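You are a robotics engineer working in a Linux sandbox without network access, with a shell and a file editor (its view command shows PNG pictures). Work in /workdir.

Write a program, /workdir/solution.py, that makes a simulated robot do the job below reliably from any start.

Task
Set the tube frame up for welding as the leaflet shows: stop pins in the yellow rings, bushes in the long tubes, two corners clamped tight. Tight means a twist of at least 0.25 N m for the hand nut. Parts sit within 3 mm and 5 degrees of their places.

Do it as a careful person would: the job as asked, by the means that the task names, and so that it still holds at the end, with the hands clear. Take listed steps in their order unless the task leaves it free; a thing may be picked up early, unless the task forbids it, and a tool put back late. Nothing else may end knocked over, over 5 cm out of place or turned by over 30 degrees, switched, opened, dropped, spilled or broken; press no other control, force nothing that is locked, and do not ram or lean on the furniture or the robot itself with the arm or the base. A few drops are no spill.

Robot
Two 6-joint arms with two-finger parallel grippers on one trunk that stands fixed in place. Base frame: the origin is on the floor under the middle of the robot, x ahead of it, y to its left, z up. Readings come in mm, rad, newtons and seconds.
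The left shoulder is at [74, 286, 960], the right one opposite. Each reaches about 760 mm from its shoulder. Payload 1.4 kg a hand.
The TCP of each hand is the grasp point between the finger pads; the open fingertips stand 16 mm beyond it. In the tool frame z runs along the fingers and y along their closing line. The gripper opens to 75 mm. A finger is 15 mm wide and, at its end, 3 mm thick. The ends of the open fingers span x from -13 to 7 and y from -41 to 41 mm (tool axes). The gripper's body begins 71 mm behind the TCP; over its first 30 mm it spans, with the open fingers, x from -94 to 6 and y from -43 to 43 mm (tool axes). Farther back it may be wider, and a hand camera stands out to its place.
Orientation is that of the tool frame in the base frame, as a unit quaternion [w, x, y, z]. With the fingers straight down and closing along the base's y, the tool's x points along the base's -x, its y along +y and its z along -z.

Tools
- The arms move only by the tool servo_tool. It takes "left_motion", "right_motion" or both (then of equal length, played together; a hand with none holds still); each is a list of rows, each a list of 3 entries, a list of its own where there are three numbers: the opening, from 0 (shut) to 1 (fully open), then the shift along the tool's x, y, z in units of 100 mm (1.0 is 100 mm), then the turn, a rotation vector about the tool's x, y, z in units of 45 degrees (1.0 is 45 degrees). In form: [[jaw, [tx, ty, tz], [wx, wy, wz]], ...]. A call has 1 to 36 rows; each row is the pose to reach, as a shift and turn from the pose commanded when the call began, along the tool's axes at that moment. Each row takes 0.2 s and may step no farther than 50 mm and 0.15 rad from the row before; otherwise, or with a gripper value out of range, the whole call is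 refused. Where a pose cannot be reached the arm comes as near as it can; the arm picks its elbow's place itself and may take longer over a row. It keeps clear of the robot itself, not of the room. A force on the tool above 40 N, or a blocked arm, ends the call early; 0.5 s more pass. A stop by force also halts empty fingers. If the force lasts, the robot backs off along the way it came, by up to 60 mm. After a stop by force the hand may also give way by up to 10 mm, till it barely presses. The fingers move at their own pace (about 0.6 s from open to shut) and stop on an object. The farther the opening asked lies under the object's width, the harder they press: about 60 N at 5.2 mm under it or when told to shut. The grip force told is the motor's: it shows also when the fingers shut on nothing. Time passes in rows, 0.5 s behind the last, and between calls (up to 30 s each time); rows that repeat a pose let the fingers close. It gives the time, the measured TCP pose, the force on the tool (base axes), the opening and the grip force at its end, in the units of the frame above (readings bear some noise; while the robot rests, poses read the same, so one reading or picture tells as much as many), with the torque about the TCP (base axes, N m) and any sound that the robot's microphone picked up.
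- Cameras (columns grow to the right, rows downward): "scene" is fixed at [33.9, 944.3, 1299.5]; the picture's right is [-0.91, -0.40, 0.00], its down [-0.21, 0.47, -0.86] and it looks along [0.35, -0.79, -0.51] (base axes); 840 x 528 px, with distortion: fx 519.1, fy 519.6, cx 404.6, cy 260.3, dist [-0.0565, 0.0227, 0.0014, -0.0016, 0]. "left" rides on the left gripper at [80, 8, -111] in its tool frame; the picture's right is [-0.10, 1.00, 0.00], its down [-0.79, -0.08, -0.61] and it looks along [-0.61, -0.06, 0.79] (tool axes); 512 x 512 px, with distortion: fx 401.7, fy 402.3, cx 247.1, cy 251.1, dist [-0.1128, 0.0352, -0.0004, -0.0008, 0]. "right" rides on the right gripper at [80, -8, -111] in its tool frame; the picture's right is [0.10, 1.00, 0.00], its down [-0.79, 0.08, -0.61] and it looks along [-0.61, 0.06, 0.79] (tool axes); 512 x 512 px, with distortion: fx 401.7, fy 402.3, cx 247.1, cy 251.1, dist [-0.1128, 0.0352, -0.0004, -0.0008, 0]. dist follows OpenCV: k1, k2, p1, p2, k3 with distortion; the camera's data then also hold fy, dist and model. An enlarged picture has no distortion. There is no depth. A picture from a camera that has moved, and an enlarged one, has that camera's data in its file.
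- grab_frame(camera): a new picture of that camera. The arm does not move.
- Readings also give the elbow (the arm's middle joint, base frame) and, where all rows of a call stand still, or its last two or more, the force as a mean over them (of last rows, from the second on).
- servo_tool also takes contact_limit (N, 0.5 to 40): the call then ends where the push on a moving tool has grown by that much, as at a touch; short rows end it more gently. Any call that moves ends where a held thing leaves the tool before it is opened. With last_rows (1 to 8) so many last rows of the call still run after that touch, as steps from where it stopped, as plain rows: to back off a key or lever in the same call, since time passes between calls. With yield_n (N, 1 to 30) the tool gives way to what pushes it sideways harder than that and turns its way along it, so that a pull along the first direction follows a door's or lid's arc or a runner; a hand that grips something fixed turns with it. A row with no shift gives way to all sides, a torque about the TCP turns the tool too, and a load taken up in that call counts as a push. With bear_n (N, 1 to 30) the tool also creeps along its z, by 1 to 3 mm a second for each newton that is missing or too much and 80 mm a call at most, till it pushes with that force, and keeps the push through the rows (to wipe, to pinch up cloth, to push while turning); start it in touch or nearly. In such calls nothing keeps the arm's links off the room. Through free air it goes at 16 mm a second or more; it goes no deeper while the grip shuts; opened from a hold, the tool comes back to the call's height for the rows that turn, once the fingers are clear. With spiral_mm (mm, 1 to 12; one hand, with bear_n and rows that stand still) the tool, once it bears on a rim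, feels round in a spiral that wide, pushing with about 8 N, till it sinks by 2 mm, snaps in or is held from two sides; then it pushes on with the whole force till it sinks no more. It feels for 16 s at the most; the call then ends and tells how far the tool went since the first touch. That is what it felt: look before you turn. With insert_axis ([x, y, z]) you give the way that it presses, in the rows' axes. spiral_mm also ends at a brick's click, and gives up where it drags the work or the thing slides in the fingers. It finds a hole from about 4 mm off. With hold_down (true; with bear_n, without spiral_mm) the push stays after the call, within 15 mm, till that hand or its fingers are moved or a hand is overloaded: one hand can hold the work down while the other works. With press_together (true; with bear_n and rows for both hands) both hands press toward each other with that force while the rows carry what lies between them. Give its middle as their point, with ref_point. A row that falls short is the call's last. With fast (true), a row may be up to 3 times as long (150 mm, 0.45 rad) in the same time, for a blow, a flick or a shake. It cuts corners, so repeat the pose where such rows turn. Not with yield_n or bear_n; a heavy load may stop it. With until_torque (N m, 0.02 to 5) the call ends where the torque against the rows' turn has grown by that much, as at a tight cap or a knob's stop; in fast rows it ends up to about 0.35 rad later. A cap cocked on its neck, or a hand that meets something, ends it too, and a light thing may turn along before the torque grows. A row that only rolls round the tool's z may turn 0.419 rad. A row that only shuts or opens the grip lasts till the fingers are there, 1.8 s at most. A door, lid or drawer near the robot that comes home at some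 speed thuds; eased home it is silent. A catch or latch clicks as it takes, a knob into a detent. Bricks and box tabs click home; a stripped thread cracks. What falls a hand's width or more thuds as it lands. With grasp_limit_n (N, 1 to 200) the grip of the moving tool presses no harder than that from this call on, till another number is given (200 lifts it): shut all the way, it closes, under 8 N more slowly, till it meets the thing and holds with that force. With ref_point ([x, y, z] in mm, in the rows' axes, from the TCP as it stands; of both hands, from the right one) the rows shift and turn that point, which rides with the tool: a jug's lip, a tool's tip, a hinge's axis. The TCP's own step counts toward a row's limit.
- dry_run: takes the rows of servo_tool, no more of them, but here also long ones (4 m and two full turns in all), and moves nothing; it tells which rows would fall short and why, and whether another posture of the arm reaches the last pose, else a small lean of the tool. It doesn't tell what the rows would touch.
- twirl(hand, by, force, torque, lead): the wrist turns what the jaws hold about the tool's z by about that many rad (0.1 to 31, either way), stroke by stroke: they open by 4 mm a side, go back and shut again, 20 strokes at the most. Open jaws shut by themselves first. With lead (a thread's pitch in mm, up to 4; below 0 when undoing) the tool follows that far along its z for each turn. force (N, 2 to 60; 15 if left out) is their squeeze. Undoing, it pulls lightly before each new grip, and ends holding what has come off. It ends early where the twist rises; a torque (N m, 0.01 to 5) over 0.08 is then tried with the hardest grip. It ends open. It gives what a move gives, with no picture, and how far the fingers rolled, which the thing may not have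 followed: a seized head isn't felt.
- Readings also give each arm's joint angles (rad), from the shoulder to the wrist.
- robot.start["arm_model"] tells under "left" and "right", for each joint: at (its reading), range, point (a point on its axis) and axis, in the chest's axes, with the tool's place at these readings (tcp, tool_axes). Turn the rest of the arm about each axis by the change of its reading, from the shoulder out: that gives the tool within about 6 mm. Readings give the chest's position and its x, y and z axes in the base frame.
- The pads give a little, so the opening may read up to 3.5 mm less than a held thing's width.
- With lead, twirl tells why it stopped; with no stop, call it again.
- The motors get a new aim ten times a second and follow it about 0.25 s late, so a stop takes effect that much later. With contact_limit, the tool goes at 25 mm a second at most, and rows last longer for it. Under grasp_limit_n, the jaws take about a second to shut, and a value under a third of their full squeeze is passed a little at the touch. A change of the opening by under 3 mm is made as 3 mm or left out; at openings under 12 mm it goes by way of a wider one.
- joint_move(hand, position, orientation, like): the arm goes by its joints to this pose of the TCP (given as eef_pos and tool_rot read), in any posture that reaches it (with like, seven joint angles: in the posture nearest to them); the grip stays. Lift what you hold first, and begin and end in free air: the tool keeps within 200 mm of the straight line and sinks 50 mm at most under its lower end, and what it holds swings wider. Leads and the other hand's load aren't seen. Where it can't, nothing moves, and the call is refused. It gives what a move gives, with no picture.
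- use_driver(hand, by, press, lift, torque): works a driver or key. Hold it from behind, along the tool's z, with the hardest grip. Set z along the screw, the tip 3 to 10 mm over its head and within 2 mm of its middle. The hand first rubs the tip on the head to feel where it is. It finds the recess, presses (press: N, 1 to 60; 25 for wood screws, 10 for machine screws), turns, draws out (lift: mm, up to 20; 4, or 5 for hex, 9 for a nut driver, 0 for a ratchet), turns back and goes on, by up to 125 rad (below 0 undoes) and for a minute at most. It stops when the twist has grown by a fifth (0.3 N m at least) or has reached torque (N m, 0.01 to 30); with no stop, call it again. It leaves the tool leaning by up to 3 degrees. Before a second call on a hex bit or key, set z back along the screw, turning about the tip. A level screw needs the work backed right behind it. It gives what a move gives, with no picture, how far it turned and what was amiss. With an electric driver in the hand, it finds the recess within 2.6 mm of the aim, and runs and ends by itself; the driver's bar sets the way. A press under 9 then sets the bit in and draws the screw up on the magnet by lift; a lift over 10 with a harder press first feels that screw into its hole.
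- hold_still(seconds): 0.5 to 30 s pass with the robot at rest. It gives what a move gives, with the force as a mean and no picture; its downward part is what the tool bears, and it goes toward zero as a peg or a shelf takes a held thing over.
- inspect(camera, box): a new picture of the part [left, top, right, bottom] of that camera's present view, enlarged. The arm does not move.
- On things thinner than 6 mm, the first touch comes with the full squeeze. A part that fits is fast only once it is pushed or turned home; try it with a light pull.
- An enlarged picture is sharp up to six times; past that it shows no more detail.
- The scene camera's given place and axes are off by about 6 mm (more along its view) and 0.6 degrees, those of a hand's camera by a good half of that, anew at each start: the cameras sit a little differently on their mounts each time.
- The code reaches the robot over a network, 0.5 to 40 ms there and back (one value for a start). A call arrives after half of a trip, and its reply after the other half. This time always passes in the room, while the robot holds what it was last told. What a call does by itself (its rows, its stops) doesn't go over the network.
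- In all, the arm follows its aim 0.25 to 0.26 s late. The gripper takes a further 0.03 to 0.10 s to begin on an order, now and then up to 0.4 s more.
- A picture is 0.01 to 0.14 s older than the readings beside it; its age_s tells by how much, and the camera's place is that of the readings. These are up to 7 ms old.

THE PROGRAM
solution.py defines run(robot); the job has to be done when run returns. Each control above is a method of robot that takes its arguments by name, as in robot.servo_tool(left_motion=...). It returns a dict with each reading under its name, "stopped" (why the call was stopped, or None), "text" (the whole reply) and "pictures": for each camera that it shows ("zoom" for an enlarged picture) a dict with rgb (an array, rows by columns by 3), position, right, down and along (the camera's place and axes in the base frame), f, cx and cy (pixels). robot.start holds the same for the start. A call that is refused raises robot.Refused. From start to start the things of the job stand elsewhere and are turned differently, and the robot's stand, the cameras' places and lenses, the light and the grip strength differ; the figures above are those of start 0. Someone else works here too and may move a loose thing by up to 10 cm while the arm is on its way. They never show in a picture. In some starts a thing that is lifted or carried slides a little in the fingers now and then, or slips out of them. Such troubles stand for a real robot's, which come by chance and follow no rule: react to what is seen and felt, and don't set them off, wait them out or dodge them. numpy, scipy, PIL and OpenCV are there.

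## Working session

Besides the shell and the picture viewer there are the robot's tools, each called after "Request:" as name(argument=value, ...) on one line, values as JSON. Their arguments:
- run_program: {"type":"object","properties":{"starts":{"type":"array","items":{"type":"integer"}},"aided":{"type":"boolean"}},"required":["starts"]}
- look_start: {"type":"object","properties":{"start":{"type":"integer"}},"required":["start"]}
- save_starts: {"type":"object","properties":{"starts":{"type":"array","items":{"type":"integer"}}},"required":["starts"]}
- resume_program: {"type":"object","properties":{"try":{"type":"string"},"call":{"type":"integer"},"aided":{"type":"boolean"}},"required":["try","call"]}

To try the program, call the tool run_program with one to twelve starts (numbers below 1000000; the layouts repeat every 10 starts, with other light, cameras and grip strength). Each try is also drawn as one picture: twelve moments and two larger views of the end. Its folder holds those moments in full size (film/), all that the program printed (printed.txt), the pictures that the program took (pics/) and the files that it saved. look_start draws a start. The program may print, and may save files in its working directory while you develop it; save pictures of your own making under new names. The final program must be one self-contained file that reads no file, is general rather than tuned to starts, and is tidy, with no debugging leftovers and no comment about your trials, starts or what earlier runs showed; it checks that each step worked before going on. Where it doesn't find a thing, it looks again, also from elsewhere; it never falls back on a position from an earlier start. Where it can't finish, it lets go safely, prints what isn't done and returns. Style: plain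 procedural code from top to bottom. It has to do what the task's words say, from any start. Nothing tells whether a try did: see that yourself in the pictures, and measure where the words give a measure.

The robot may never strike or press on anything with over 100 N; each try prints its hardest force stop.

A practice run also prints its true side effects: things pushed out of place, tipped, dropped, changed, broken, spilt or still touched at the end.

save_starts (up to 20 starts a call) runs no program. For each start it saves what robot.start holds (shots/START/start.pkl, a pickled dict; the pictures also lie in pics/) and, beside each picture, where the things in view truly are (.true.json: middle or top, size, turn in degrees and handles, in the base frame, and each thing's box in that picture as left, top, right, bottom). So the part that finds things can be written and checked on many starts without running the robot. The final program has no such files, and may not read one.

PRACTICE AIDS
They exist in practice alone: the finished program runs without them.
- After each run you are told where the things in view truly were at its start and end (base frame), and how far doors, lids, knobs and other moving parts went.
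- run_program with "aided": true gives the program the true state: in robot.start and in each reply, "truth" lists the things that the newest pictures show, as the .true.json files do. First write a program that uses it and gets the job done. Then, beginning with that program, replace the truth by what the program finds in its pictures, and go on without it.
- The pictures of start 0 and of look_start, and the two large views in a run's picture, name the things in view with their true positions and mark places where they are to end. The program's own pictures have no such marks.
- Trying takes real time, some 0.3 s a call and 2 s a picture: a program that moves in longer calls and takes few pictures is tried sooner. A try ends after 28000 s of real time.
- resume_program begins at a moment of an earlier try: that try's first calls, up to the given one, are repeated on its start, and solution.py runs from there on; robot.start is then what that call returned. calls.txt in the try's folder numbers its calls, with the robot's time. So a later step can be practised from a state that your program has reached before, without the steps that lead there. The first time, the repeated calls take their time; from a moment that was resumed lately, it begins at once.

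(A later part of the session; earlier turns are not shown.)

```bash
cd /workdir; cat src/p0*.py src/p1*.py src/p2*.py src/p3*.py
```

```text
"""Set a tube frame up for welding on a hole plate, with two soft arms and their hand cameras.

Lengths are in mm, angles in rad unless they are named degrees, poses are 4 x 4 matrices.
The world frame lies in the middle of the plate's top, x away from the robot, y along the plate.
"""
import itertools

import cv2
import numpy as np
from scipy.optimize import least_squares
from scipy.spatial.transform import Rotation

DEG = np.pi / 180
X, Y, Z = np.eye(3)
STATE = {}


# ---------------------------------------------------------------- poses

def turn(vector):
    vector = np.asarray(vector, float)
    T = np.tile(np.eye(4), vector.shape[:-1] + (1, 1))
    T[..., :3, :3] = Rotation.from_rotvec(vector.reshape(-1, 3)).as_matrix().reshape(vector.shape + (3,))
    return T


def spin(axis, angle):
    return turn(np.multiply.outer(angle, axis))


def shift(vector):
    vector = np.asarray(vector, float)
    T = np.tile(np.eye(4), vector.shape[:-1] + (1, 1))
    T[..., :3, 3] = vector
    return T


def inverse(T):
    return np.linalg.inv(T)


def carry(T, points):
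    return np.asarray(points, float) @ np.swapaxes(T[..., :3, :3], -1, -2) + T[..., None, :3, 3]


def pose_of(step):
    return shift(step[..., :3]) @ turn(step[..., 3:])


def step_of(T):
    rotation = Rotation.from_matrix(T[..., :3, :3].reshape(-1, 3, 3)).as_rotvec()
    return np.concatenate([T[..., :3, 3], rotation.reshape(T.shape[:-2] + (3,))], -1)


def length(vectors):
    return np.linalg.norm(vectors, axis=-1)


def yaw_of(T):
    return np.arctan2(T[1, 0], T[0, 0])


def downward(place, yaw, lean=0.0):
    """Tool pose with the fingers down, leaning towards the direction yaw, the camera behind them."""
    return shift(place) @ spin(Z, yaw) @ spin(Y, np.pi - lean)


# ---------------------------------------------------------------- the arm's model

SIDE = {'left': 1, 'right': -1}
LOWEST = np.array([-2.58, -1.535, 0.26, -1.535, 0.035, -2.059])
HIGHEST = np.array([2.58, 2.059, 3.054, 1.535, 3.106, 2.059])
UPPER_ARM, FOREARM, ELBOW_CRANK = 264.0, np.hypot(245, 60), np.arctan2(60, 245)
FRICTION_LAG = np.array([0.2, 0.7, 0.38, 0.25, 0.38, 0.33]) * DEG
MOUNT = {'left': pose_of(np.array([80, 8, -111, -0.4962, -0.5473, 1.6018])),
         'right': pose_of(np.array([80, -8, -111, -0.5333, -0.4835, 1.4155]))}
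# Rows: joint offsets, sag per N m, play along the drive, play under weight, camera mount, shoulder.
ERROR_MEAN = np.array([[0, .8, 0, 1.4, 0, 0], [0, .05, -.02, .44, .11, 0], [-.18, -.05, -.02, -.02, -.05, -.02],
                       [0, 0, 0, .1, .16, 0], [0, 0, 0, 0, 0, 0], [0, 0, 0, 0, -.9, 0]]) * DEG
ERROR_SPREAD = np.array([[.01, .8, .8, 3, 1.5, 4], [0, .05, .05, .25, .2, 0], [.08, .06, .05, .05, .05, .05],
                         [0, 0, 0, .15, .15, 0], [2.2 / DEG, 2.2 / DEG, 4.5 / DEG, .3, .3, .3], [30 / DEG] * 3 + [.3, .35, 8]]) * DEG


def shoulder(hand):
    return shift([60, 300 * SIDE[hand], 960])


def chain(q):
    """The frames behind the joints 2 to 5, and the tool's, seen from the shoulder."""
    upper = spin(Z, q[..., 0]) @ shift([20, 0, 0]) @ spin(Y, q[..., 1])
    fore = upper @ shift([0, 0, UPPER_ARM]) @ spin(Y, q[..., 2] - np.pi / 2)
    pitch = fore @ shift([245, 0, 60]) @ spin(Y, q[..., 3] - np.pi / 2)
    wrist = pitch @ shift([0, 0, -74]) @ spin(X, np.pi / 2 - q[..., 4])
    return upper, fore, pitch, wrist, wrist @ spin(Z, -q[..., 5]) @ spin(Y, np.pi) @ shift([44, 0, 166.3])


def unchain(T):
    """Joint angles for tool poses seen from the shoulder; beyond reach the elbow comes out straight."""
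    x, y, z = T[..., :3, 0], T[..., :3, 1], T[..., :3, 2]
    wrist = T[..., :3, 3] - 44 * x - 166.3 * z
    q1 = np.arctan2(wrist[..., 1], wrist[..., 0])
    c, s = np.cos(q1), np.sin(q1)
    pitch = np.arctan2(z[..., 0] * c + z[..., 1] * s, -z[..., 2])
    q5 = np.arccos(np.clip(z[..., 1] * c - z[..., 0] * s, -1, 1))
    axis = np.stack([np.cos(pitch) * c, np.cos(pitch) * s, np.sin(pitch)], -1)
    q6 = np.arctan2((y * axis).sum(-1), -(x * axis).sum(-1))
    out, up = length(wrist[..., :2]) - 20 - 74 * np.sin(pitch), wrist[..., 2] + 74 * np.cos(pitch)
    bend = np.arccos(np.clip((out ** 2 + up ** 2 - UPPER_ARM ** 2 - FOREARM ** 2) / (2 * UPPER_ARM * FOREARM), -1, 1))
    q2 = np.arctan2(out, up) - np.arctan2(FOREARM * np.sin(bend), UPPER_ARM + FOREARM * np.cos(bend))
    q3 = bend + ELBOW_CRANK
    return np.stack([q1, q2, q3, np.pi - pitch - q2 - q3, q5, q6], -1)


def weight_torques(q):
    """What the arm's own weight puts on each joint, less its usual value, in N m."""
    frames = chain(q)
    a, b, c, d, _ = (T[..., :3, 3] for T in frames)
    masses = [(1, (a + b) / 2, 1.0), (2, b, 0.5), (2, (b + c) / 2, 0.7), (3, c, 0.4), (4, d, 0.4),
              (4, d + 70 * frames[4][..., :3, 2], 0.7)]
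    torques = np.zeros(q.shape) - [0, 10, 4.7, 0, 0, 0]
    for joint, T in enumerate(frames[:4], 1):
        axis = T[..., :3, 1] if joint < 4 else -T[..., :3, 0]
        for link, middle, kg in masses:
            if link >= joint:
                torques[..., joint] += (np.cross(middle - T[..., :3, 3], -9.81e-3 * kg * Z) * axis).sum(-1)
    return torques


def joint_errors(errors, torques, drive):
    return errors[0] + errors[1] * torques + errors[2] * drive + errors[3] * np.tanh(torques / 0.1)


def arm_base(hand, errors):
    return STATE['floor'] @ shoulder(hand) @ pose_of(errors[5])


def true_tool(hand, q, drive=0.0):
    """Where the tool truly is when the motors read q; drive is the way each motor last pushed."""
    errors = STATE[hand]['errors']
    return arm_base(hand, errors) @ chain(q + joint_errors(errors, weight_torques(q), drive))[-1]


def joints_for(hand, T, drive=0.0):
    errors = STATE[hand]['errors']
    q = unchain(inverse(arm_base(hand, errors)) @ T)
    return q - joint_errors(errors, weight_torques(q - errors[0]), drive)


def crowding(hand, T):
    """By how much the hand's camera comes too near to the arm's own shoulder."""
    camera = T[..., :3, 3] + T[..., :3, :3] @ [95, 0, -125]
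    return np.maximum(0, 100 - length(camera[..., :2] - arm_base(hand, STATE[hand]['errors'])[:2, 3]))


def strain(hand, T):
    """What a tool pose costs: nothing well within the joints' ranges, more towards their ends, infinite beyond."""
    errors = STATE[hand]['errors']
    q = unchain(inverse(arm_base(hand, errors)) @ T) - errors[0]
    slack = np.minimum(np.minimum(q - LOWEST, HIGHEST - q).min(-1), (q[..., 2] - ELBOW_CRANK - 0.16) / 2.5)
    return np.where((slack > 0.06) & (crowding(hand, T) == 0), (np.maximum(0, 0.22 - slack) / 0.12) ** 2, np.inf)


def slopes(q):
    """How the tool moves along and about its own axes with each joint."""
    return step_of(inverse(chain(q)[-1]) @ chain(q + 1e-5 * np.eye(6))[-1]).T / 1e-5


def mount(hand):
    return MOUNT[hand] @ pose_of(STATE[hand]['errors'][4])


# ---------------------------------------------------------------- shapes

TABLE = -34.0
TALLEST = TABLE + 41
GRID = np.array([(x, y, 0) for x in range(-100, 101, 50) for y in range(-150, 151, 50)], float)
RINGED = np.array([(abs(x), abs(y)) in ((50, 150), (100, 100)) for x, y, _ in GRID])
STUDS = np.array([(50, -100, 0), (-50, 100, 0)], float)
STUD_TOP, PITCH = 60.0, 1.5
BRIGHT, STEEL = np.ones(3) / 3, np.zeros(3)


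def circle(radius, z, count=32):
    angle = np.arange(count) * 2 * np.pi / count
    return np.stack([radius * np.cos(angle), radius * np.sin(angle), np.full(count, float(z))], 1)


def lathe(*profile):
    return np.vstack([circle(radius, z) for radius, z in profile])


def box(xs, ys, zs):
    return np.array(list(itertools.product(xs, ys, zs)), float)


def tube_shape(half, holed):
    """A mitred square tube along x, its long side towards +y. Faces run anticlockwise seen from outside."""
    top = np.array([(half, 12.5, 12.5), (-half, 12.5, 12.5), (25 - half, -12.5, 12.5), (half - 25, -12.5, 12.5)])
    bottom = top * [1, 1, -1]
    faces = [(top, Z), (np.array([top[1], top[0], bottom[0], bottom[1]]), Y),
             (np.array([top[3], top[2], bottom[2], bottom[3]]), -Y)]
    faces += [(circle(8, 12.5)[::-1], Z)] * holed
    return dict(solids=[np.vstack([top, bottom])], faces=faces, tint=STEEL, hue=None, period=360,
                rests=[(0, 12.5), (90, 12.5), (-90, 12.5)])


def nut_solids():
    lobe = lathe((8, -0.8), (8, 13), (7, 14)) + [13, 0, 0]
    return [lathe((11, -15), (11, -1)), lathe((18.3, -1), (18.3, 13), (12, 15))] + list(
        carry(spin(Z, np.arange(6) * np.pi / 3), lobe))


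def leaflet_shape():
    edge, rise = box((0,), (-211, 211), (0,)), np.array([150, 0, 260])
    strips = [np.vstack([edge + rise * k / 20, edge + rise * (k + 1) / 20]) for k in range(20)]
    return dict(solids=strips, seen=[np.vstack([edge, edge + rise])], faces=[], tint=BRIGHT, period=360, rests=[(0, 6)])


# solids are convex; tint weighs the colours so that the part stands out from its surroundings; faces are brighter
# than what borders them when they look up; rests are (roll in degrees, height of the origin); period is the turn,
# in degrees, after which the upright part looks the same; shank is the length that sinks into a hole.
SHAPES = {
    'pin': dict(solids=[lathe((6.4, -20.5), (7.85, -18), (7.85, -1.5)), lathe((12, -1.5), (12, 16.5), (9.5, 20.5))],
                faces=[(circle(9.5, 20.5), Z), (circle(6.4, -20.5), -Z)], tint=STEEL, hue=None, period=0, shank=19,
                rests=[(0, 20.5), (90, 12), (180, 20.5)]),
    'bush': dict(solids=[lathe((6.4, -19), (7.85, -16.5), (7.85, 4)), lathe((12, 4), (12, 18), (11, 19))],
                 faces=[(circle(4, 19)[::-1], Z)], tint=np.array([.5, .5, -1]), hue=43, period=0, shank=23,
                 rests=[(0, 19), (79, 11), (180, 19)]),
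    'washer': dict(solids=[lathe((13, -4.05), (13, 4.05))], tint=STEEL, hue=None, period=0, rests=[(0, 4.5)],
                   faces=[(circle(13, 4.05), Z), (circle(5.2, 4.5)[::-1], Z)]),
    'bar': dict(solids=[box((-50, 50), (-11, 11), (-7, 7))], faces=[(circle(5.6, 7)[::-1], Z)],
                tint=np.array([1., -1, 0]), hue=22, period=180, rests=[(0, 7), (90, 11)]),
    'nut': dict(solids=nut_solids(), faces=[], tint=np.array([1., -1, 0]), hue=2, period=60,
                rests=[(0, 15), (180, 15)]),
    'long tube': tube_shape(137, True),
    'short tube': tube_shape(87, False),
    'rack': dict(solids=[box((-117, 117), (-45, 45), (-15, 15))], extras=[box((-137, 137), (-13, 13), (-5,))],
                 faces=[], tint=np.array([-1., 0, 1]), hue=213, period=180, rests=[(0, 15)]),
    'leaflet': leaflet_shape(),
}

# A finger's cross-sections from its tip: tool z, its back edge's x, its thickness. Its front edge lies at x = 7.
FINGER = np.array([(16, -5, 3), (9, -13, 3.5), (1, -20, 5), (-12, -30, 6.5), (-31, -45, 13), (-43, -58, 19),
                   (-52, -75, 23), (-56, -95, 24), (-70, -95, 26)], float)


def finger_solids(width):
    slices = [box((back, 7), (width / 2, width / 2 + thick), (z,)) for z, back, thick in FINGER]
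    return [np.vstack(pair) * [1, side, 1] for side in (1, -1) for pair in zip(slices, slices[1:])]


# ---------------------------------------------------------------- pictures

FINE = np.float32(64)


def make_view(hand, picture, q, drive, width):
    """A picture without distortion, with the camera's pose and the mask of what the hand itself hides."""
    rgb = picture['rgb'].astype(np.float32)
    K = np.array([[picture['f'], 0, picture['cx']], [0, picture.get('fy', picture['f']), picture['cy']], [0, 0, 1]])
    free = np.ones(rgb.shape[:2], np.uint8)
    if 'dist' in picture:
        wider = K + [[0, 0, 24], [0, 0, 24], [0, 0, 0]]
        maps = cv2.initUndistortRectifyMap(K, np.array(picture['dist']), None, wider, (560, 560), cv2.CV_32FC1)
        rgb = cv2.remap(rgb, *maps, cv2.INTER_CUBIC, borderMode=cv2.BORDER_REPLICATE)
        free, K = cv2.remap(free, *maps, cv2.INTER_NEAREST), wider
    rgb = cv2.GaussianBlur(rgb, (0, 0), 0.7)
    grain = np.median(length(rgb[40:-43:3, 40:-40:3] - rgb[43:-40:3, 40:-40:3])) / 3 ** 0.5
    view = dict(hand=hand, rgb=np.uint16(rgb.clip(0) * FINE), grain=grain, K=K, q=q, drive=drive, width=width, frame=free)
    place_view(view)
    return view


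def place_view(view):
    hand = view['hand']
    view['camera'] = true_tool(hand, view['q'], view['drive']) @ mount(hand)
    hidden = 1 - view['frame']
    for solid in finger_solids(view['width']) + [box((-95, 8), (-65, 65), (-80, -68))]:
        corners = pixels(view, solid, mount(hand))
        cv2.fillConvexPoly(hidden, cv2.convexHull(np.round(corners).astype(np.int32)), 1)
    grow = 2 * round(view['K'][0, 0] / 130) + 1
    view['free'] = 1 - cv2.dilate(hidden, np.ones((grow, grow), np.uint8), borderValue=1)


def pixels(view, points, camera=None):
    camera = view['camera'] if camera is None else camera
    seen = (points - camera[:3, 3]) @ camera[:3, :3] @ view['K'].T
    return seen[..., :2] / np.maximum(seen[..., 2:], 5)


def on_plane(view, uv, z, camera=None):
    camera = view['camera'] if camera is None else camera
    rays = np.c_[uv, np.ones(len(uv))] @ inverse(view['K']).T @ camera[:3, :3].T
    return camera[:3, 3] + rays * (z - camera[2, 3]) / np.minimum(rays[:, 2:], -1e-3)


def sample(image, uv, mode=cv2.INTER_LINEAR):
    if not uv.size:
        return np.zeros(uv.shape[:-1] + image.shape[2:])
    flat = np.clip(uv, -9, 9999).astype(np.float32).reshape(-1, uv.shape[-2], 2)
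    return cv2.remap(image, flat, None, mode).reshape(uv.shape[:-1] + image.shape[2:])


def colours_at(view, uv, mode=cv2.INTER_LINEAR):
    return sample(view['rgb'], uv, mode) / FINE


def visible(view, uv):
    return sample(view['free'], uv, cv2.INTER_NEAREST) > 0


def steepest(falls, offsets, liking=1.0):
    """Where each row of falls peaks, between its samples, and how high."""
    best = (falls * liking)[..., 1:-1].argmax(-1)[..., None] + 1
    before, peak, after = (np.take_along_axis(falls, best + k, -1)[..., 0] for k in (-1, 0, 1))
    between = np.clip(0.5 * (after - before) / np.maximum(2 * peak - before - after, 1e-6), -0.5, 0.5)
    return offsets[best[..., 0]] + between * (offsets[1] - offsets[0]), peak


# ---------------------------------------------------------------- the plate, and the arms' errors from it

def dark_spots(view):
    """Middles of round dark spots, and whether yellow surrounds each."""
    rgb = view['rgb'] / FINE
    grey = rgb @ BRIGHT
    ground = cv2.morphologyEx(grey, cv2.MORPH_CLOSE, np.ones((51, 51), np.uint8))
    yellow = rgb[..., :2].min(2) - rgb[..., 2] > 0.35 * rgb.max(2) + 10
    spots = []
    for border in cv2.findContours(((grey < 0.6 * ground) & ~yellow).astype(np.uint8), cv2.RETR_LIST,
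                                   cv2.CHAIN_APPROX_NONE)[0]:
        area = cv2.contourArea(border)
        if not 50 < area < 4000 or not view['free'][border[:, 0, 1], border[:, 0, 0]].all():
            continue
        (u, v), (wide, high), angle = cv2.fitEllipse(border)
        if abs(area / (np.pi * wide * high / 4) - 1) < 0.08 and min(wide, high) > 0.25 * max(wide, high):
            around = cv2.ellipse2Poly((int(u), int(v)), (int(wide * .7), int(high * .7)), int(angle), 0, 360, 20)
            around = around.clip(0, len(grey) - 1)
            if not yellow[int(v), int(u)]:
                spots.append((u, v, yellow[around[:, 1], around[:, 0]].mean() > 0.5))
    spots = np.array(spots).reshape(-1, 3)
    return spots[:, :2], spots[:, 2] > 0


def camera_from(view, uv, points, camera, spread):
    """The camera pose that shows the points at uv, and the weight of that finding, about the tool's point."""
    tool = camera @ inverse(mount(view['hand']))
    scale = spread * np.array([1, 1, 1, 0.004, 0.004, 0.004])

    def moved(step):
        return tool @ pose_of(step * scale) @ mount(view['hand'])

    found = least_squares(lambda step: np.r_[(pixels(view, points, moved(step)) - uv).ravel() / 0.25, step],
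                          np.zeros(6), loss='soft_l1', f_scale=2)
    return moved(found.x), inverse(found.jac.T @ found.jac) * np.outer(scale, scale)


def match_holes(view):
    """The camera's pose from the plate's holes and rings when the arm's errors are still unknown."""
    uv, ringed = dark_spots(view)
    if ringed.sum() < 2 or len(uv) < 10:
        return None
    spots = on_plane(view, uv, 0)
    steps = (spots[:, None] - spots).reshape(-1, 3)
    steps = steps[abs(length(steps) - 50) < 9]
    if len(steps) < 10:
        return None
    yaw = np.angle(np.exp(4j * np.arctan2(steps[:, 1], steps[:, 0])).sum()) / 4
    camera = spin(Z, -yaw) @ view['camera']
    camera[2, 3] *= 50 / np.median(length(steps))

    def misses(spots):
        return length(spots[..., None, :] - GRID) + 50 * (ringed[:, None] != RINGED)

    spots = on_plane(view, uv, 0, camera)
    slides = (GRID[RINGED] - spots[ringed, None]).reshape(-1, 3)
    scores = np.maximum(0, 1 - (misses(spots + slides[:, None]).min(2) / 15) ** 2) @ (1 + 2 * ringed)
    camera = shift(slides[np.argmax(scores - length(slides) / 30)]) @ camera
    for tolerance in (14, 8, 4, 2):
        miss = misses(on_plane(view, uv, 0, camera))
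        good = miss.min(1) < tolerance
        if good.sum() < 9:
            return None
        camera = camera_from(view, uv[good], GRID[miss.argmin(1)[good]], camera, 30)[0]
    return camera if (good & ringed).sum() >= 2 else None


def measure_holes(view, camera, reach):
    """The exact middles in the picture of the holes and rings that show whole, and which they are."""
    offsets = np.arange(-reach, reach + 0.01, 0.2)
    rim = circle(1, 0)
    radii = np.where(RINGED, 15.5, 8.0)[:, None, None, None] + offsets[:, None]
    uv = pixels(view, GRID[:, None, None] + rim[:, None] * radii, camera)
    colours = colours_at(view, uv, cv2.INTER_CUBIC)
    profiles = np.where(RINGED[:, None, None], colours @ [.5, .5, -1], -colours @ BRIGHT)
    found, slope = steepest(-np.gradient(profiles, offsets, axis=-1), offsets)
    usable = visible(view, uv).all(2) & (slope > 3)
    basis = np.c_[rim[:, :2], np.ones(len(rim))]
    holes, middles = [], []
    for hole in np.flatnonzero(usable.mean(1) > 0.75):
        weight = usable[hole] * 1.0
        for _ in range(6):
            fit = np.linalg.lstsq(basis * weight[:, None], found[hole] * weight, rcond=None)[0]
            miss = found[hole] - basis @ fit
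            weight = usable[hole] / np.sqrt(1 + (miss / 0.2) ** 2)
        if (usable[hole] & (abs(miss) < 0.4)).mean() > 0.75 and abs(fit[2]) < 0.5:
            holes.append(hole)
            middles.append(GRID[hole] + [fit[0], fit[1], 0])
    return pixels(view, np.reshape(middles, (-1, 3)), camera), GRID[holes]


def sight_plate(view, camera, spread):
    """Set the view's camera by the plate's holes. Gives that as evidence on the arm's errors, or None."""
    guess = camera
    for reach in (3.5, 1.6):
        uv, holes = measure_holes(view, camera, reach)
        if len(holes) < 3:
            return None
        camera, doubt = camera_from(view, uv, holes, guess, 3)
    if np.median(length(pixels(view, holes, camera) - uv)) > 0.6:
        return None
    view['camera'] = camera_from(view, uv, holes, guess, spread)[0]
    doubt = doubt + np.diag([0.3, 0.3, 0.2, 0.0012, 0.0012, 0.0012]) ** 2
    return view['q'], view['drive'], camera, inverse(np.linalg.cholesky(doubt))


def calibrate(hand):
    arm = STATE[hand]
    q, drive, cameras, weights = (np.array(column) for column in zip(*arm['sightings']))
    torques = weight_torques(q)

    def misses(scaled):
        errors = ERROR_MEAN + scaled.reshape(6, 6) * ERROR_SPREAD
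        tools = arm_base(hand, errors) @ chain(q + joint_errors(errors, torques, drive))[-1]
        steps = step_of(inverse(tools) @ cameras @ inverse(MOUNT[hand] @ pose_of(errors[4])))
        return np.r_[(weights @ steps[..., None]).ravel(), scaled]

    start = (arm['errors'] - ERROR_MEAN) / np.maximum(ERROR_SPREAD, 1e-9)
    found = least_squares(misses, start.ravel(), loss='soft_l1', f_scale=2.5, ftol=1e-4)
    arm['errors'] = ERROR_MEAN + found.x.reshape(6, 6) * ERROR_SPREAD
    return np.median(abs(found.fun[:-36]))


def rough_plate(views):
    """The plate's middle from the yellow rings in the views, good to a few centimetres."""
    rings = [on_plane(view, uv[ringed], 0) for view in views for uv, ringed in [dark_spots(view)]]
    rings = np.vstack(rings)
    if len(rings) < 4:
        return None
    middles = (rings[:, None] - GRID[RINGED]).reshape(-1, 3)
    miss = length(rings[:, None] - GRID[RINGED] - middles[:, None, None]).min(2)
    return middles[np.maximum(0, 1 - (miss / 40) ** 2).sum(1).argmax()]


def learn_errors(hand, views):
    sightings = STATE[hand]['sightings']
    for view in sorted(views, key=lambda view: -dark_spots(view)[1].sum()):
        place_view(view)
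        camera = match_holes(view)
        sighting = None if camera is None and not sightings else sight_plate(
            view, view['camera'] if camera is None else camera, 3)
        if sighting:
            sightings.append(sighting)
            calibrate(hand)
    for view in views:
        place_view(view)
    return len(sightings) >= 5 and calibrate(hand) < 1.5
```

```bash
cd /workdir; cat src/p4*.py src/p5*.py src/p6*.py
```

```text
# ---------------------------------------------------------------- heights of the scene

CORNER, CELLS = np.array([-450.0, -800.0]), (1600, 950)


def part(kind, T, **more):
    return dict(kind=kind, T=T, placed=False, **more)


def solids_of(thing):
    return [carry(thing['T'], solid) for solid in SHAPES[thing['kind']]['solids']]


def raise_to(heights, solid):
    corners = np.round((solid[:, :2] - CORNER) * 16).astype(np.int32)
    cv2.fillConvexPoly(heights, cv2.convexHull(corners), float(solid[:, 2].max()), shift=4)


def height_map(things, without=()):
    """The height of whatever stands at each square millimetre."""
    solids = [box((-127.5, 127.5), (-177.5, 177.5), (0,))] + [circle(5, STUD_TOP) + stud for stud in STUDS]
    solids.append(carry(STATE['floor'], box((-200, 172), (-400, 400), (842,))))
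    for thing in things:
        if not any(thing is other for other in without):
            solids += solids_of(thing) + [carry(thing['T'], extra) for extra in SHAPES[thing['kind']].get('extras', [])]
    heights = np.full(CELLS, TABLE, np.float32)
    for solid in sorted(solids, key=lambda solid: solid[:, 2].max()):
        raise_to(heights, solid)
    return heights


def height_at(heights, points):
    cells = (points[..., :2] - CORNER + 0.5).astype(int)
    return heights[cells[..., 1].clip(0, CELLS[0] - 1), cells[..., 0].clip(0, CELLS[1] - 1)]


# ---------------------------------------------------------------- finding parts by their outlines

def spread_along(view, loop, spacing):
    """Points at even steps in the picture round a closed loop, and the way the loop runs at each."""
    loop = np.vstack([loop, loop[:1]])
    runs = np.diff(pixels(view, loop), axis=0)
    ends = np.r_[0, np.cumsum(length(runs) + 1e-6)]
    at = np.linspace(0, ends[-1], int(np.clip(ends[-1] / spacing, 10, 160)), endpoint=False) + 0.01
    points = np.stack([np.interp(at, ends, column) for column in loop.T], 1)
    runs = runs[np.searchsorted(ends, at).clip(1, len(runs)) - 1]
    return points, np.stack([runs[:, 1], -runs[:, 0]], 1) / (length(runs)[:, None] + 1e-9)


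def outline(view, kind, T, heights=None):
    """Points on the part's edges as the view shows them, their outward normals and the tint that falls there."""
    shape = SHAPES[kind]
    spacing = max(2.5, view['K'][0, 0] * 2.0 / length(T[:3, 3] - view['camera'][:3, 3]))
    found = []
    solids = [carry(T, solid) for solid in shape.get('seen', shape['solids'])]
    flats = [pixels(view, solid).astype(np.float32) for solid in solids]
    orders = [cv2.convexHull(flat, returnPoints=False)[:, 0] for flat in flats]
    for index, (solid, order) in enumerate(zip(solids, orders)):
        points, normals = spread_along(view, solid[order], spacing)
        beside, keep = pixels(view, points) + normals, np.ones(len(points), bool)
        for other in range(len(solids)):
            if other != index:
                corners = flats[other][orders[other]]
                runs, to = np.roll(corners, -1, 0) - corners, beside[:, None] - corners
                keep &= (runs[:, 0] * to[..., 1] - runs[:, 1] * to[..., 0] < 0).any(1)
        found.append((points[keep], normals[keep], np.tile(shape['tint'], (keep.sum(), 1))))
    for loop, normal in shape['faces']:
        towards = view['camera'][:3, 3] - carry(T, loop).mean(0)
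        if towards @ T[:3, :3] @ normal > 0.1 * length(towards):
            points, normals = spread_along(view, carry(T, loop), spacing)
            found.append((points, -normals, np.tile(BRIGHT * shape['tint'].any(), (len(points), 1))))
    points, normals, tints = (np.vstack(column) for column in zip(*found))
    keep = visible(view, pixels(view, points)) & ((points - view['camera'][:3, 3]) @ view['camera'][:3, 2] > 30)
    if heights is not None:
        towards = view['camera'][:3, 3] - points
        sight = points[:, None] + (towards / length(towards)[:, None])[:, None] * np.arange(2, 80, 3)[:, None]
        keep &= (sight[..., 2] > height_at(heights, sight) - 0.5).all(1)
    return points[keep], normals[keep], tints[keep], keep.mean()


def fall(steps, tints):
    """Colour steps as drops of their tints; where the tint is nil, a step of any kind counts."""
    return np.where(tints.any(-1), (steps * tints).sum(-1), length(steps) / 3 ** 0.5)


def contrast(view, uv, normals, tints, gap):
    """How clear an edge of the right kind and direction lies at each point: about 1 for a clear one."""
    inner, outer = colours_at(view, uv - gap * normals), colours_at(view, uv + gap * normals)
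    drop, light = fall(inner - outer, tints), (inner + outer) @ BRIGHT / 2
    if tints.any():
        return np.clip(drop / (0.26 * light + 3), -0.5, 1)
    runs = gap * normals[:, ::-1] * [1, -1]
    along = fall(colours_at(view, uv - runs) - colours_at(view, uv + runs), tints)
    return np.clip((1.15 * drop ** 2 - 1.8 * along ** 2) / (drop ** 2 + (view['grain'] + 0.01 * light + 0.1) ** 2), -0.4, 1.1)


def match(view, kind, T, heights=None):
    """The share of the outline that lies on sharp edges in the view, and the share of it that the view can show."""
    points, normals, tints, shown = outline(view, kind, T, heights)
    if len(points) < 8:
        return 0.0, 0.0
    uv, gap = pixels(view, points), 1.3 * (view['K'][0, 0] / 400) ** 0.5
    return float(np.mean(contrast(view, uv, normals, tints, gap))), shown


def refine(view, kind, T, frame, spread, heights=None, reaches=(5, 3, 2, 2)):
    """Fit the outline to the edges. spread gives the doubt of T along and about the axes of frame."""
    spread, step, zoom = np.array(spread, float), np.zeros(6), (view['K'][0, 0] / 400) ** 0.7
    start = inverse(frame) @ T
    for reach in reaches:
        points, normals, tints, _ = outline(view, kind, T, heights)
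        if len(points) < 8:
            break
        uv, offsets = pixels(view, points), np.linspace(-reach, reach, 21) * zoom
        colours = colours_at(view, uv[:, None] + normals[:, None] * offsets[:, None], cv2.INTER_CUBIC)
        falls = fall(-np.gradient(colours, offsets, axis=1), tints[:, None])
        miss, slope = steepest(falls, offsets, 1 - 0.5 * (offsets / offsets[-1]) ** 2)
        trust = np.clip(slope * zoom / (0.05 * colours.mean((1, 2)) + 1), 0, 1) ** 2 * min(1, 30 / len(points)) / 0.1
        nudged = carry(frame @ pose_of((step + 0.01 * np.eye(6)) * spread) @ start @ inverse(T), points)
        effect = ((pixels(view, nudged) - uv) * normals).sum(-1).T / 0.01
        change = np.zeros(6)
        for scale in np.array([1, 0.5, 0.3, 0.2, 0.2]) * reach * zoom:
            weight = trust / (1 + ((miss - effect @ change) / scale) ** 2) ** 2
            change = np.linalg.solve((effect.T * weight) @ effect + np.eye(6), effect.T @ (weight * miss) - step)
        step = step + change
        T = frame @ pose_of(step * spread) @ start
    return T


def radius_of(kind):
    return length(np.vstack(SHAPES[kind]['solids'])[:, :2]).max()


def best_views(views, kind, T, heights, count=3):
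    views = [view for view in views if length(view['camera'][:3, 3] - T[:3, 3]) < 700
             and abs(pixels(view, T[None, :3, 3]) - 280).max() < 400]
    worth = np.array([outline(view, kind, T, heights)[3] / length(view['camera'][:3, 3] - T[:3, 3]) ** 2
                      for view in views])
    return [views[index] for index in np.argsort(-worth)[:count] if worth[index] > 0.12 * worth.max()]


def slide(views, kind, T, offsets, step, heights):
    """The best of the poses that the offsets make of T, and how well it fits all the views."""
    total, count = np.zeros(len(offsets)), 10.0
    for view in views:
        points, normals, tints, _ = outline(view, kind, T, heights)
        if len(points):
            every = slice(None, None, 1 + len(points) // 70)
            uv = pixels(view, points[every] + offsets[:, None])
            gap = max(1.5, 0.8 * step * view['K'][0, 0] / length(view['camera'][:3, 3] - T[:3, 3]))
            total += (contrast(view, uv, normals[every], tints[every], gap) * visible(view, uv)).sum(1)
            count += uv.shape[1]
    return total.max() / count, shift(offsets[total.argmax()]) @ T


def square(radius, step, first=X, second=Y):
    line = np.arange(-round(radius / step), round(radius / step) + 1) * step
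    return (line[:, None, None] * first + line[:, None] * second).reshape(-1, 3)


def locate(views, kind, guesses, radius, heights):
    """The part's pose near one of the guesses, each a (bonus, pose), and its score of about 1 for a clear fit."""
    views = best_views(views, kind, guesses[0][1], heights)
    if not views:
        return 0.0, guesses[0][1]
    slid = sorted(((bonus, *slide(views, kind, T, square(radius, 3), 3, heights)) for bonus, T in guesses),
                  key=lambda found: -found[0] - found[1])
    results = []
    for bonus, _, T in slid[:4]:
        round_part = SHAPES[kind]['period'] == 0 and abs(T[2, 2]) > 0.9
        spread = [2.5, 2.5, 0.7, 1e-4, 1e-4, 1e-4 if round_part else 3 / radius_of(kind)]
        fits = [refine(view, kind, T, shift(T[:3, 3]), spread, heights) for view in views]
        scores, shown = np.array([match(view, kind, fit, heights) for view, fit in zip(views, fits)]).T
        best = fits[np.argmax(scores * np.minimum(shown, 0.7) - 0.03 * np.arange(len(fits)))]
        results.append((bonus + scores @ shown / (shown.sum() + 0.08), bonus, best))
    score, bonus, T = max(results, key=lambda found: found[0])
    return score - bonus, T


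def ways_to_rest(kind, spot, yaw, support):
    """Guesses for a part seen at the spot; yaw is known for long parts only. Rare ways have a malus."""
    shape, guesses = SHAPES[kind], []
    rests = shape['rests'] + [(0, shape['rests'][0][1] - shape['shank'])] if 'shank' in shape and support > TABLE \
        else shape['rests']
    for roll, middle in rests:
        if radius_of(kind) > 40:
            yaws = yaw + np.add.outer([0, np.pi][:shape['period'] // 180], np.array([-4, 0, 4]) / radius_of(kind))
        else:
            yaws = np.arange(0, max(shape['period'], 1) if roll % 180 == 0 else 360, 15) * DEG
        bonus = 0 if roll == 0 or ('shank' in shape and roll < 180) else -0.08
        guesses += [(bonus, shift([*spot[:2], support + middle]) @ spin(Z, angle) @ spin(X, roll * DEG))
                    for angle in yaws.ravel()]
    return guesses


def likeness(rgb, seen, kind):
    """How much each cell of a top view, 3 mm wide, looks like the part."""
    shape, grey = SHAPES[kind], rgb @ BRIGHT
    hue, colourful, _ = cv2.split(cv2.cvtColor(np.maximum(rgb, 1), cv2.COLOR_RGB2HSV))
    if shape['hue'] is not None:
        return np.exp(-(((hue - shape['hue'] + 180) % 360 - 180) / 14) ** 2) * np.clip(colourful * 5 - 1.5, 0, 1)
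    kernel = cv2.getStructuringElement(cv2.MORPH_ELLIPSE, (17, 17))
    if kind == 'pin':
        ground = cv2.morphologyEx((grey * seen).astype(np.float32), cv2.MORPH_CLOSE, kernel)
        return np.clip((1 - grey / (ground + 1) - 0.1) / 0.3, 0, 1) * np.clip(4 - colourful * 7, 0, 1)
    ground = cv2.morphologyEx(np.where(seen, grey, 255).astype(np.float32), cv2.MORPH_OPEN, kernel)
    return np.clip((grey / (ground + 1) - 1.05) / 0.25, 0, 1) * np.clip(3 - colourful * 7, 0, 1)


def likely_spots(views, kind, heights, near, within):
    """Places whose look from above resembles the part, the best first, as (spot, yaw, support)."""
    xs, ys = np.arange(-270, 420, 3.0), np.arange(-690, 690, 3.0)
    cells = np.stack(np.broadcast_arrays(xs, ys[:, None], 0.0), -1)
    size, long_part, peaks = int(radius_of(kind) / 3) + 6, radius_of(kind) > 40, []
    cover = height_at(heights, cells)
    level = height_at(height_map([thing for thing in STATE['things'] if thing['kind'] != 'leaflet']), cells)
    for support in (TABLE, 0.0, 25.0):
        fit_to_bear = (abs(level - support) < 6) & (cover < support + 6) & (length(cells[..., :2] - near[:2]) < within)
        if not fit_to_bear.any():
            continue
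        top = support + (24 if 'shank' in SHAPES[kind] else 2 * SHAPES[kind]['rests'][0][1])
        total, weight = np.zeros(cells.shape[:2]), 0.02
        for view in views:
            uv, ray = pixels(view, cells + top * Z), view['camera'][:3, 3] - cells - top * Z
            seen = visible(view, uv) & (length(ray) < 700)
            if seen.any():
                worth = seen * (300 / length(ray)) ** 3
                total, weight = total + worth * likeness(colours_at(view, uv), seen, kind), weight + worth
        picture = (total / weight).astype(np.float32)
        yaws = np.arange(0, np.pi, 5 / radius_of(kind)) if long_part else np.zeros(1)
        answers = []
        for yaw in yaws:
            stencil = np.zeros((2 * size + 1,) * 2, np.float32)
            corners = carry(spin(Z, yaw), np.vstack(SHAPES[kind]['solids']))[:, :2] / 3 + size
            cv2.fillConvexPoly(stencil, cv2.convexHull(np.round(corners).astype(np.int32)), 1)
            rim = cv2.dilate(stencil, np.ones((9, 9))) - cv2.dilate(stencil, np.ones((3, 3)))
            stencil = stencil / stencil.sum() - 0.7 * rim / rim.sum()
            if kind == 'washer':
                stencil[size - 1:size + 2, size - 1:size + 2] -= 0.5 / 9
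            answers.append(cv2.filter2D(picture, -1, stencil))
        answer = np.max(answers, 0) * fit_to_bear
        answer[(cells[..., 0] < -215) | (abs(cells[..., 1]) > 620)] *= 0.4
        for _ in range(80):
            row, column = np.unravel_index(answer.argmax(), answer.shape)
            spot, worth = cells[row, column], answer[row, column]
            if worth < 0.1:
                break
            peaks.append((worth, spot, yaws[np.argmax([a[row, column] for a in answers])], level[row, column]))
            answer[max(0, row - 6):row + 7, max(0, column - 6):column + 7] = 0
    return [peak[1:] for peak in sorted(peaks, key=lambda peak: -peak[0])]


def discover(views, kind, wanted, near, within, sure=0.8):
    """Add up to the wanted number of clear finds of this kind to the things. Gives the doubtful ones, best first."""
    things, doubtful = STATE['things'], []
    heights = height_map(things)
    for spot, yaw, support in likely_spots(views, kind, heights, near, within)[:70 if kind == 'pin' else 20]:
        if height_at(heights, spot) > support + 8:
            continue
        score, T = locate(views, kind, ways_to_rest(kind, spot, yaw, support), 21, heights)
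        thing = part(kind, T, score=score)
        sunk = height_at(heights, T[:3, 3]) - np.vstack(solids_of(thing))[:, 2].min()
        if score < 0.55 or not -4 < sunk < 4 + SHAPES[kind].get('shank', 0) * (support > TABLE and T[2, 2] > 0.9):
            continue
        if score < sure:
            doubtful += [thing] * all(length((other['T'] - T)[:3, 3]) > 15 for other in doubtful)
            continue
        things.append(thing)
        heights, wanted = height_map(things), wanted - 1
        if not wanted:
            return []
    doubtful = [thing for thing in doubtful if height_at(heights, thing['T'][:3, 3]) < thing['T'][2, 3] + 8]
    return sorted(doubtful, key=lambda thing: -thing['score'])


def find_leaflet(views):
    T = shift([220, 0, TABLE + 6])
    views = best_views(views, 'leaflet', T, None, 6)
    for radius, step, yaws in ((130, 12, np.arange(-28, 29, 4)), (12, 3, np.arange(-3, 4))):
        score, T = max((slide(views, 'leaflet', T @ spin(Z, yaw * DEG), square(radius, step), step, None)
                        for yaw in yaws), key=lambda found: found[0])
    return [part('leaflet', T, score=score)] if score > 0.4 else []




# ---------------------------------------------------------------- choosing grasps

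# Width between the fingers, height of the fingertips in the part's frame, and places along the part.
GRIPS = {'pin': (24, 2.0, [0]), 'bush': (24, 6.5, [0]), 'washer': (26, -3.0, [0]), 'nut': (38.5, -7.0, [0]),
         'bar': (22, -4.5, [0, 15, -15, 32, -32]), 'short tube': (25, -8.5, [0, 15, -15, 30, -30]),
         'long tube': (25, -8.5, [0, 15, -15, 30, -30, 50, -50])}
# From roomy to tight: how far each finger opens, the margin kept round it, and the cost.
ROOMS = [(8, 7, 0.0), (5, 4, 0.5), (3, 2, 2.0)]
BODY = np.vstack([box(np.linspace(-95, 8, 7), np.linspace(-43, 43, 6), (-70, -93)),
                  box((30, 55), (-12, 12), (-118,)), box((79, 103), (-20, 0, 20), (-113, -137))]
                 + [circle(32, z, 8) - 44 * X for z in (-120, -150, -180)])


def finger_points(width, gap):
    rows = []
    for z in (16, 12, 8, 1, -6, -14, -23, -32, -43, -55, -68):
        back, thick = (np.interp(-z, -FINGER[:, 0], FINGER[:, column]) for column in (1, 2))
        sides = np.outer([1, -1], [width / 2 + 1, width / 2 + gap + thick]).ravel()
        rows.append(box(np.linspace(back, 7, int((7 - back) / 13) + 2), sides, (z,)))
    return np.vstack(rows)


def part_points(kind):
    """Points all over the part's surface."""
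    corners = np.vstack(SHAPES[kind]['solids'])
    if len(corners) > 8:
        return corners[::4]
    return np.linspace(corners[corners[:, 0] > 0], corners[corners[:, 0] > 0] * [-1, 1, 1], 25).reshape(-1, 3)


def widen(heights, margin):
    return cv2.dilate(heights, cv2.getStructuringElement(cv2.MORPH_ELLIPSE, (2 * margin + 1,) * 2))


def overlap(heights, tools, points, margins):
    """How far each tool pose has to rise for the points to keep their margins above the heights."""
    points = carry(tools, points)
    return (height_at(heights, points) + margins - points[..., 2]).max(-1)


def surroundings(without=()):
    heights = height_map(STATE['things'], without)
    return {margin: widen(heights, margin) for margin in (0, 2, 4, 7, 12)}


def room_for(tools, width, maps):
    """For each tool pose the first of ROOMS that the hand has there, or their number for none."""
    rooms = np.full(len(tools), len(ROOMS))
    for index, (gap, margin, _) in list(enumerate(ROOMS))[::-1]:
        tried = np.flatnonzero(rooms == index + 1)
        fingers = finger_points(width, gap)
        clear = overlap(maps[margin], tools[tried], fingers, 1 + (16 - fingers[:, 2]) * margin / 100) < 0
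        clear &= overlap(maps[12 if margin > 2 else 7], tools[tried], BODY, 2 + margin) < 0
        rooms[tried[clear]] = index
    return rooms


def grasps_of(kind):
    """Tool poses in the part's frame, and what each costs."""
    _, lowest, places = GRIPS[kind]
    leans = np.r_[-180:-145:10, -145:-30:5, -30:35:10, 35:57:3, 60:125:10, 125:150:5, 150:180:10]
    leans = leans if 'shank' in SHAPES[kind] else leans[abs(leans) < 60]
    pad = np.array([-2 if kind == 'nut' else 0, 0, 10])
    tips = np.array([(7, 0, 16), (-5, 0, 16), (-13, 0, 9), (-20, 0, 1)]) - pad
    grasps, costs = [], []
    for yaw, place, lean in itertools.product([0, np.pi][:1 + ('tube' in kind)], places, leans * DEG):
        slope = np.clip(lean, -0.8, 0.8)
        depth = (tips @ [np.sin(slope), 0, np.cos(slope)]).max()
        grasps.append(downward([place, 0, lowest + depth], yaw, lean) @ shift(-pad))
        costs.append((place / 30) ** 2)
    return np.array(grasps), np.array(costs)


def stances(kind, T, may_roll=True):
    """Poses in which the part may be taken from T or left there, and what each costs."""
    period = SHAPES[kind]['period']
    if period < 180:
        return T @ spin(Z, np.arange(0, 360, 10) * DEG), np.zeros(36)
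    rolls = np.array([0, 6, -6, 12, -12, 18, -18, 24, -24][:9 if may_roll else 1])
    edges = -np.c_[0 * rolls, np.sign(rolls) * GRIPS[kind][0] / 2, 0 * rolls + SHAPES[kind]['rests'][0][1]]
    rolled = shift(edges) @ spin(X, rolls * DEG) @ shift(-edges)
    poses = (T @ spin(Z, np.arange(0, 360, period) * DEG))[:, None] @ rolled
    return poses.reshape(-1, 4, 4), np.tile(abs(rolls) / 7, len(poses))


def strokes_from(free):
    """For poses at steps of 10 degrees round a circle: how many degrees the hand can turn on clockwise from each."""
    return 10 * np.cumprod([np.roll(free, steps, 0) for steps in range(20)], 0)[1:].sum(0)


def chances(kind, poses, costs, grasps, maps):
    """For each hand and grasp: the least cost of holding the part in one of the poses, that pose and the room."""
    tools = poses[:, None] @ grasps
    costs = costs[:, None] + (np.arccos(np.clip(-tools[..., 2, 2], -1, 1)) / (40 * DEG)) ** 2
    if 'shank' in SHAPES[kind] and abs(poses[0, 2, 2]) < 0.5:
        costs = costs + (tools[..., 2, 1] / 0.25) ** 2
    tried = costs < 7
    totals, rooms = np.full((2,) + costs.shape, np.inf), np.full(costs.shape, len(ROOMS))
    for total, hand in zip(totals, SIDE):
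        total[tried] = costs[tried] + np.maximum(strain(hand, tools[tried]), strain(hand, shift(45 * Z) @ tools[tried]))
    tried = np.isfinite(totals).any(0)
    rooms[tried] = room_for(tools[tried], GRIPS[kind][0], maps)
    totals += np.array([cost for _, _, cost in ROOMS] + [np.inf])[rooms]
    if kind == 'nut' and poses[0, 2, 3] > STUD_TOP:
        strokes = np.array([strokes_from(np.isfinite(total)) for total in totals])
        totals += np.where(strokes < 60, np.inf, (190 - strokes) / 60)
    best = totals.argmin(1)
    return totals.min(1), poses[best], rooms[best, np.arange(len(grasps))]


def resting_places(thing, maps):
    """Free places where the part can be put down on its way: plain holes, the plate's top and the table."""
    kind, shape, places = thing['kind'], SHAPES[thing['kind']], []
    rests, flat = shape['rests'][:1], -widen(-maps[0], 4)
    if 'shank' in shape:
        places = [shift(hole + (rests[0][1] - shape['shank']) * Z) for hole in GRID[~RINGED]
                  if height_at(maps[12], hole + circle(12, 0, 8)).max() < 1]
        rests = [] if thing['T'][2, 2] > 0.9 else shape['rests'][1:2]
    for (roll, middle), x, y in itertools.product(rests, range(-175, 176, 50), range(-475, 476, 50)):
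        support = height_at(maps[0], np.array([x, y]))
        if support in (TABLE, 0) and cv2.pointPolygonTest(STATE['table'], (x, y), True) > 0:
            for yaw in np.arange(0, shape['period'] or 360 * (roll > 0), 30) if radius_of(kind) > 40 or roll else [0]:
                T = shift([x, y, support + middle]) @ spin(Z, yaw * DEG) @ spin(X, roll * DEG)
                points = carry(T, part_points(kind))
                if height_at(maps[12], points).max() <= support <= height_at(flat, points).min():
                    places.append(T)
    return places


def plan_move(thing, goals, thorough=True):
    """The first move on the cheapest way of the part to one of the goals, or None."""
    kind, maps = thing['kind'], surroundings([thing])
    grasps, grasp_costs = grasps_of(kind)
    poses, costs = stances(kind, thing['T'], False)
    if kind == 'nut':
        costs = costs + np.array([0, 1.5, np.inf, np.inf, np.inf, 1.5] * 6)
    take, taken, take_rooms = chances(kind, poses, costs, grasps, maps)
    take = take + grasp_costs
    places = list(goals)
    options = [chances(kind, *stances(kind, T), grasps, maps) for T in places]
    leave = np.array([option[0] for option in options])
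    if thorough and np.isfinite(take).any() and (take + leave).min() > 3.5:
        places += resting_places(thing, maps)
        options += [chances(kind, *stances(kind, T, False), grasps, maps) for T in places[len(goals):]]
        at = np.array([option[0] for option in options])
        leave = np.concatenate([leave, np.inf + at[len(goals):]])
        for _ in range(3):
            onward = 2.5 + (at + grasp_costs + leave.min(0)).min((1, 2))
            leave[len(goals):] = (at + onward[:, None, None])[len(goals):]
    detours = np.array([length(T[:3, 3] - thing['T'][:3, 3]) / 2000 for T in places])
    totals = take + leave + detours[:, None, None]
    place, side, grasp = np.unravel_index(totals.argmin(), totals.shape)
    if not np.isfinite(totals.min()):
        return None
    _, left, leave_rooms = options[place]
    return dict(cost=totals.min(), hand=list(SIDE)[side], grasp=grasps[grasp], final=place < len(goals),
                place=places[place], taken=taken[side, grasp], left=left[side, grasp],
                gaps=[ROOMS[rooms[side, grasp]][0] for rooms in (take_rooms, leave_rooms)])
```

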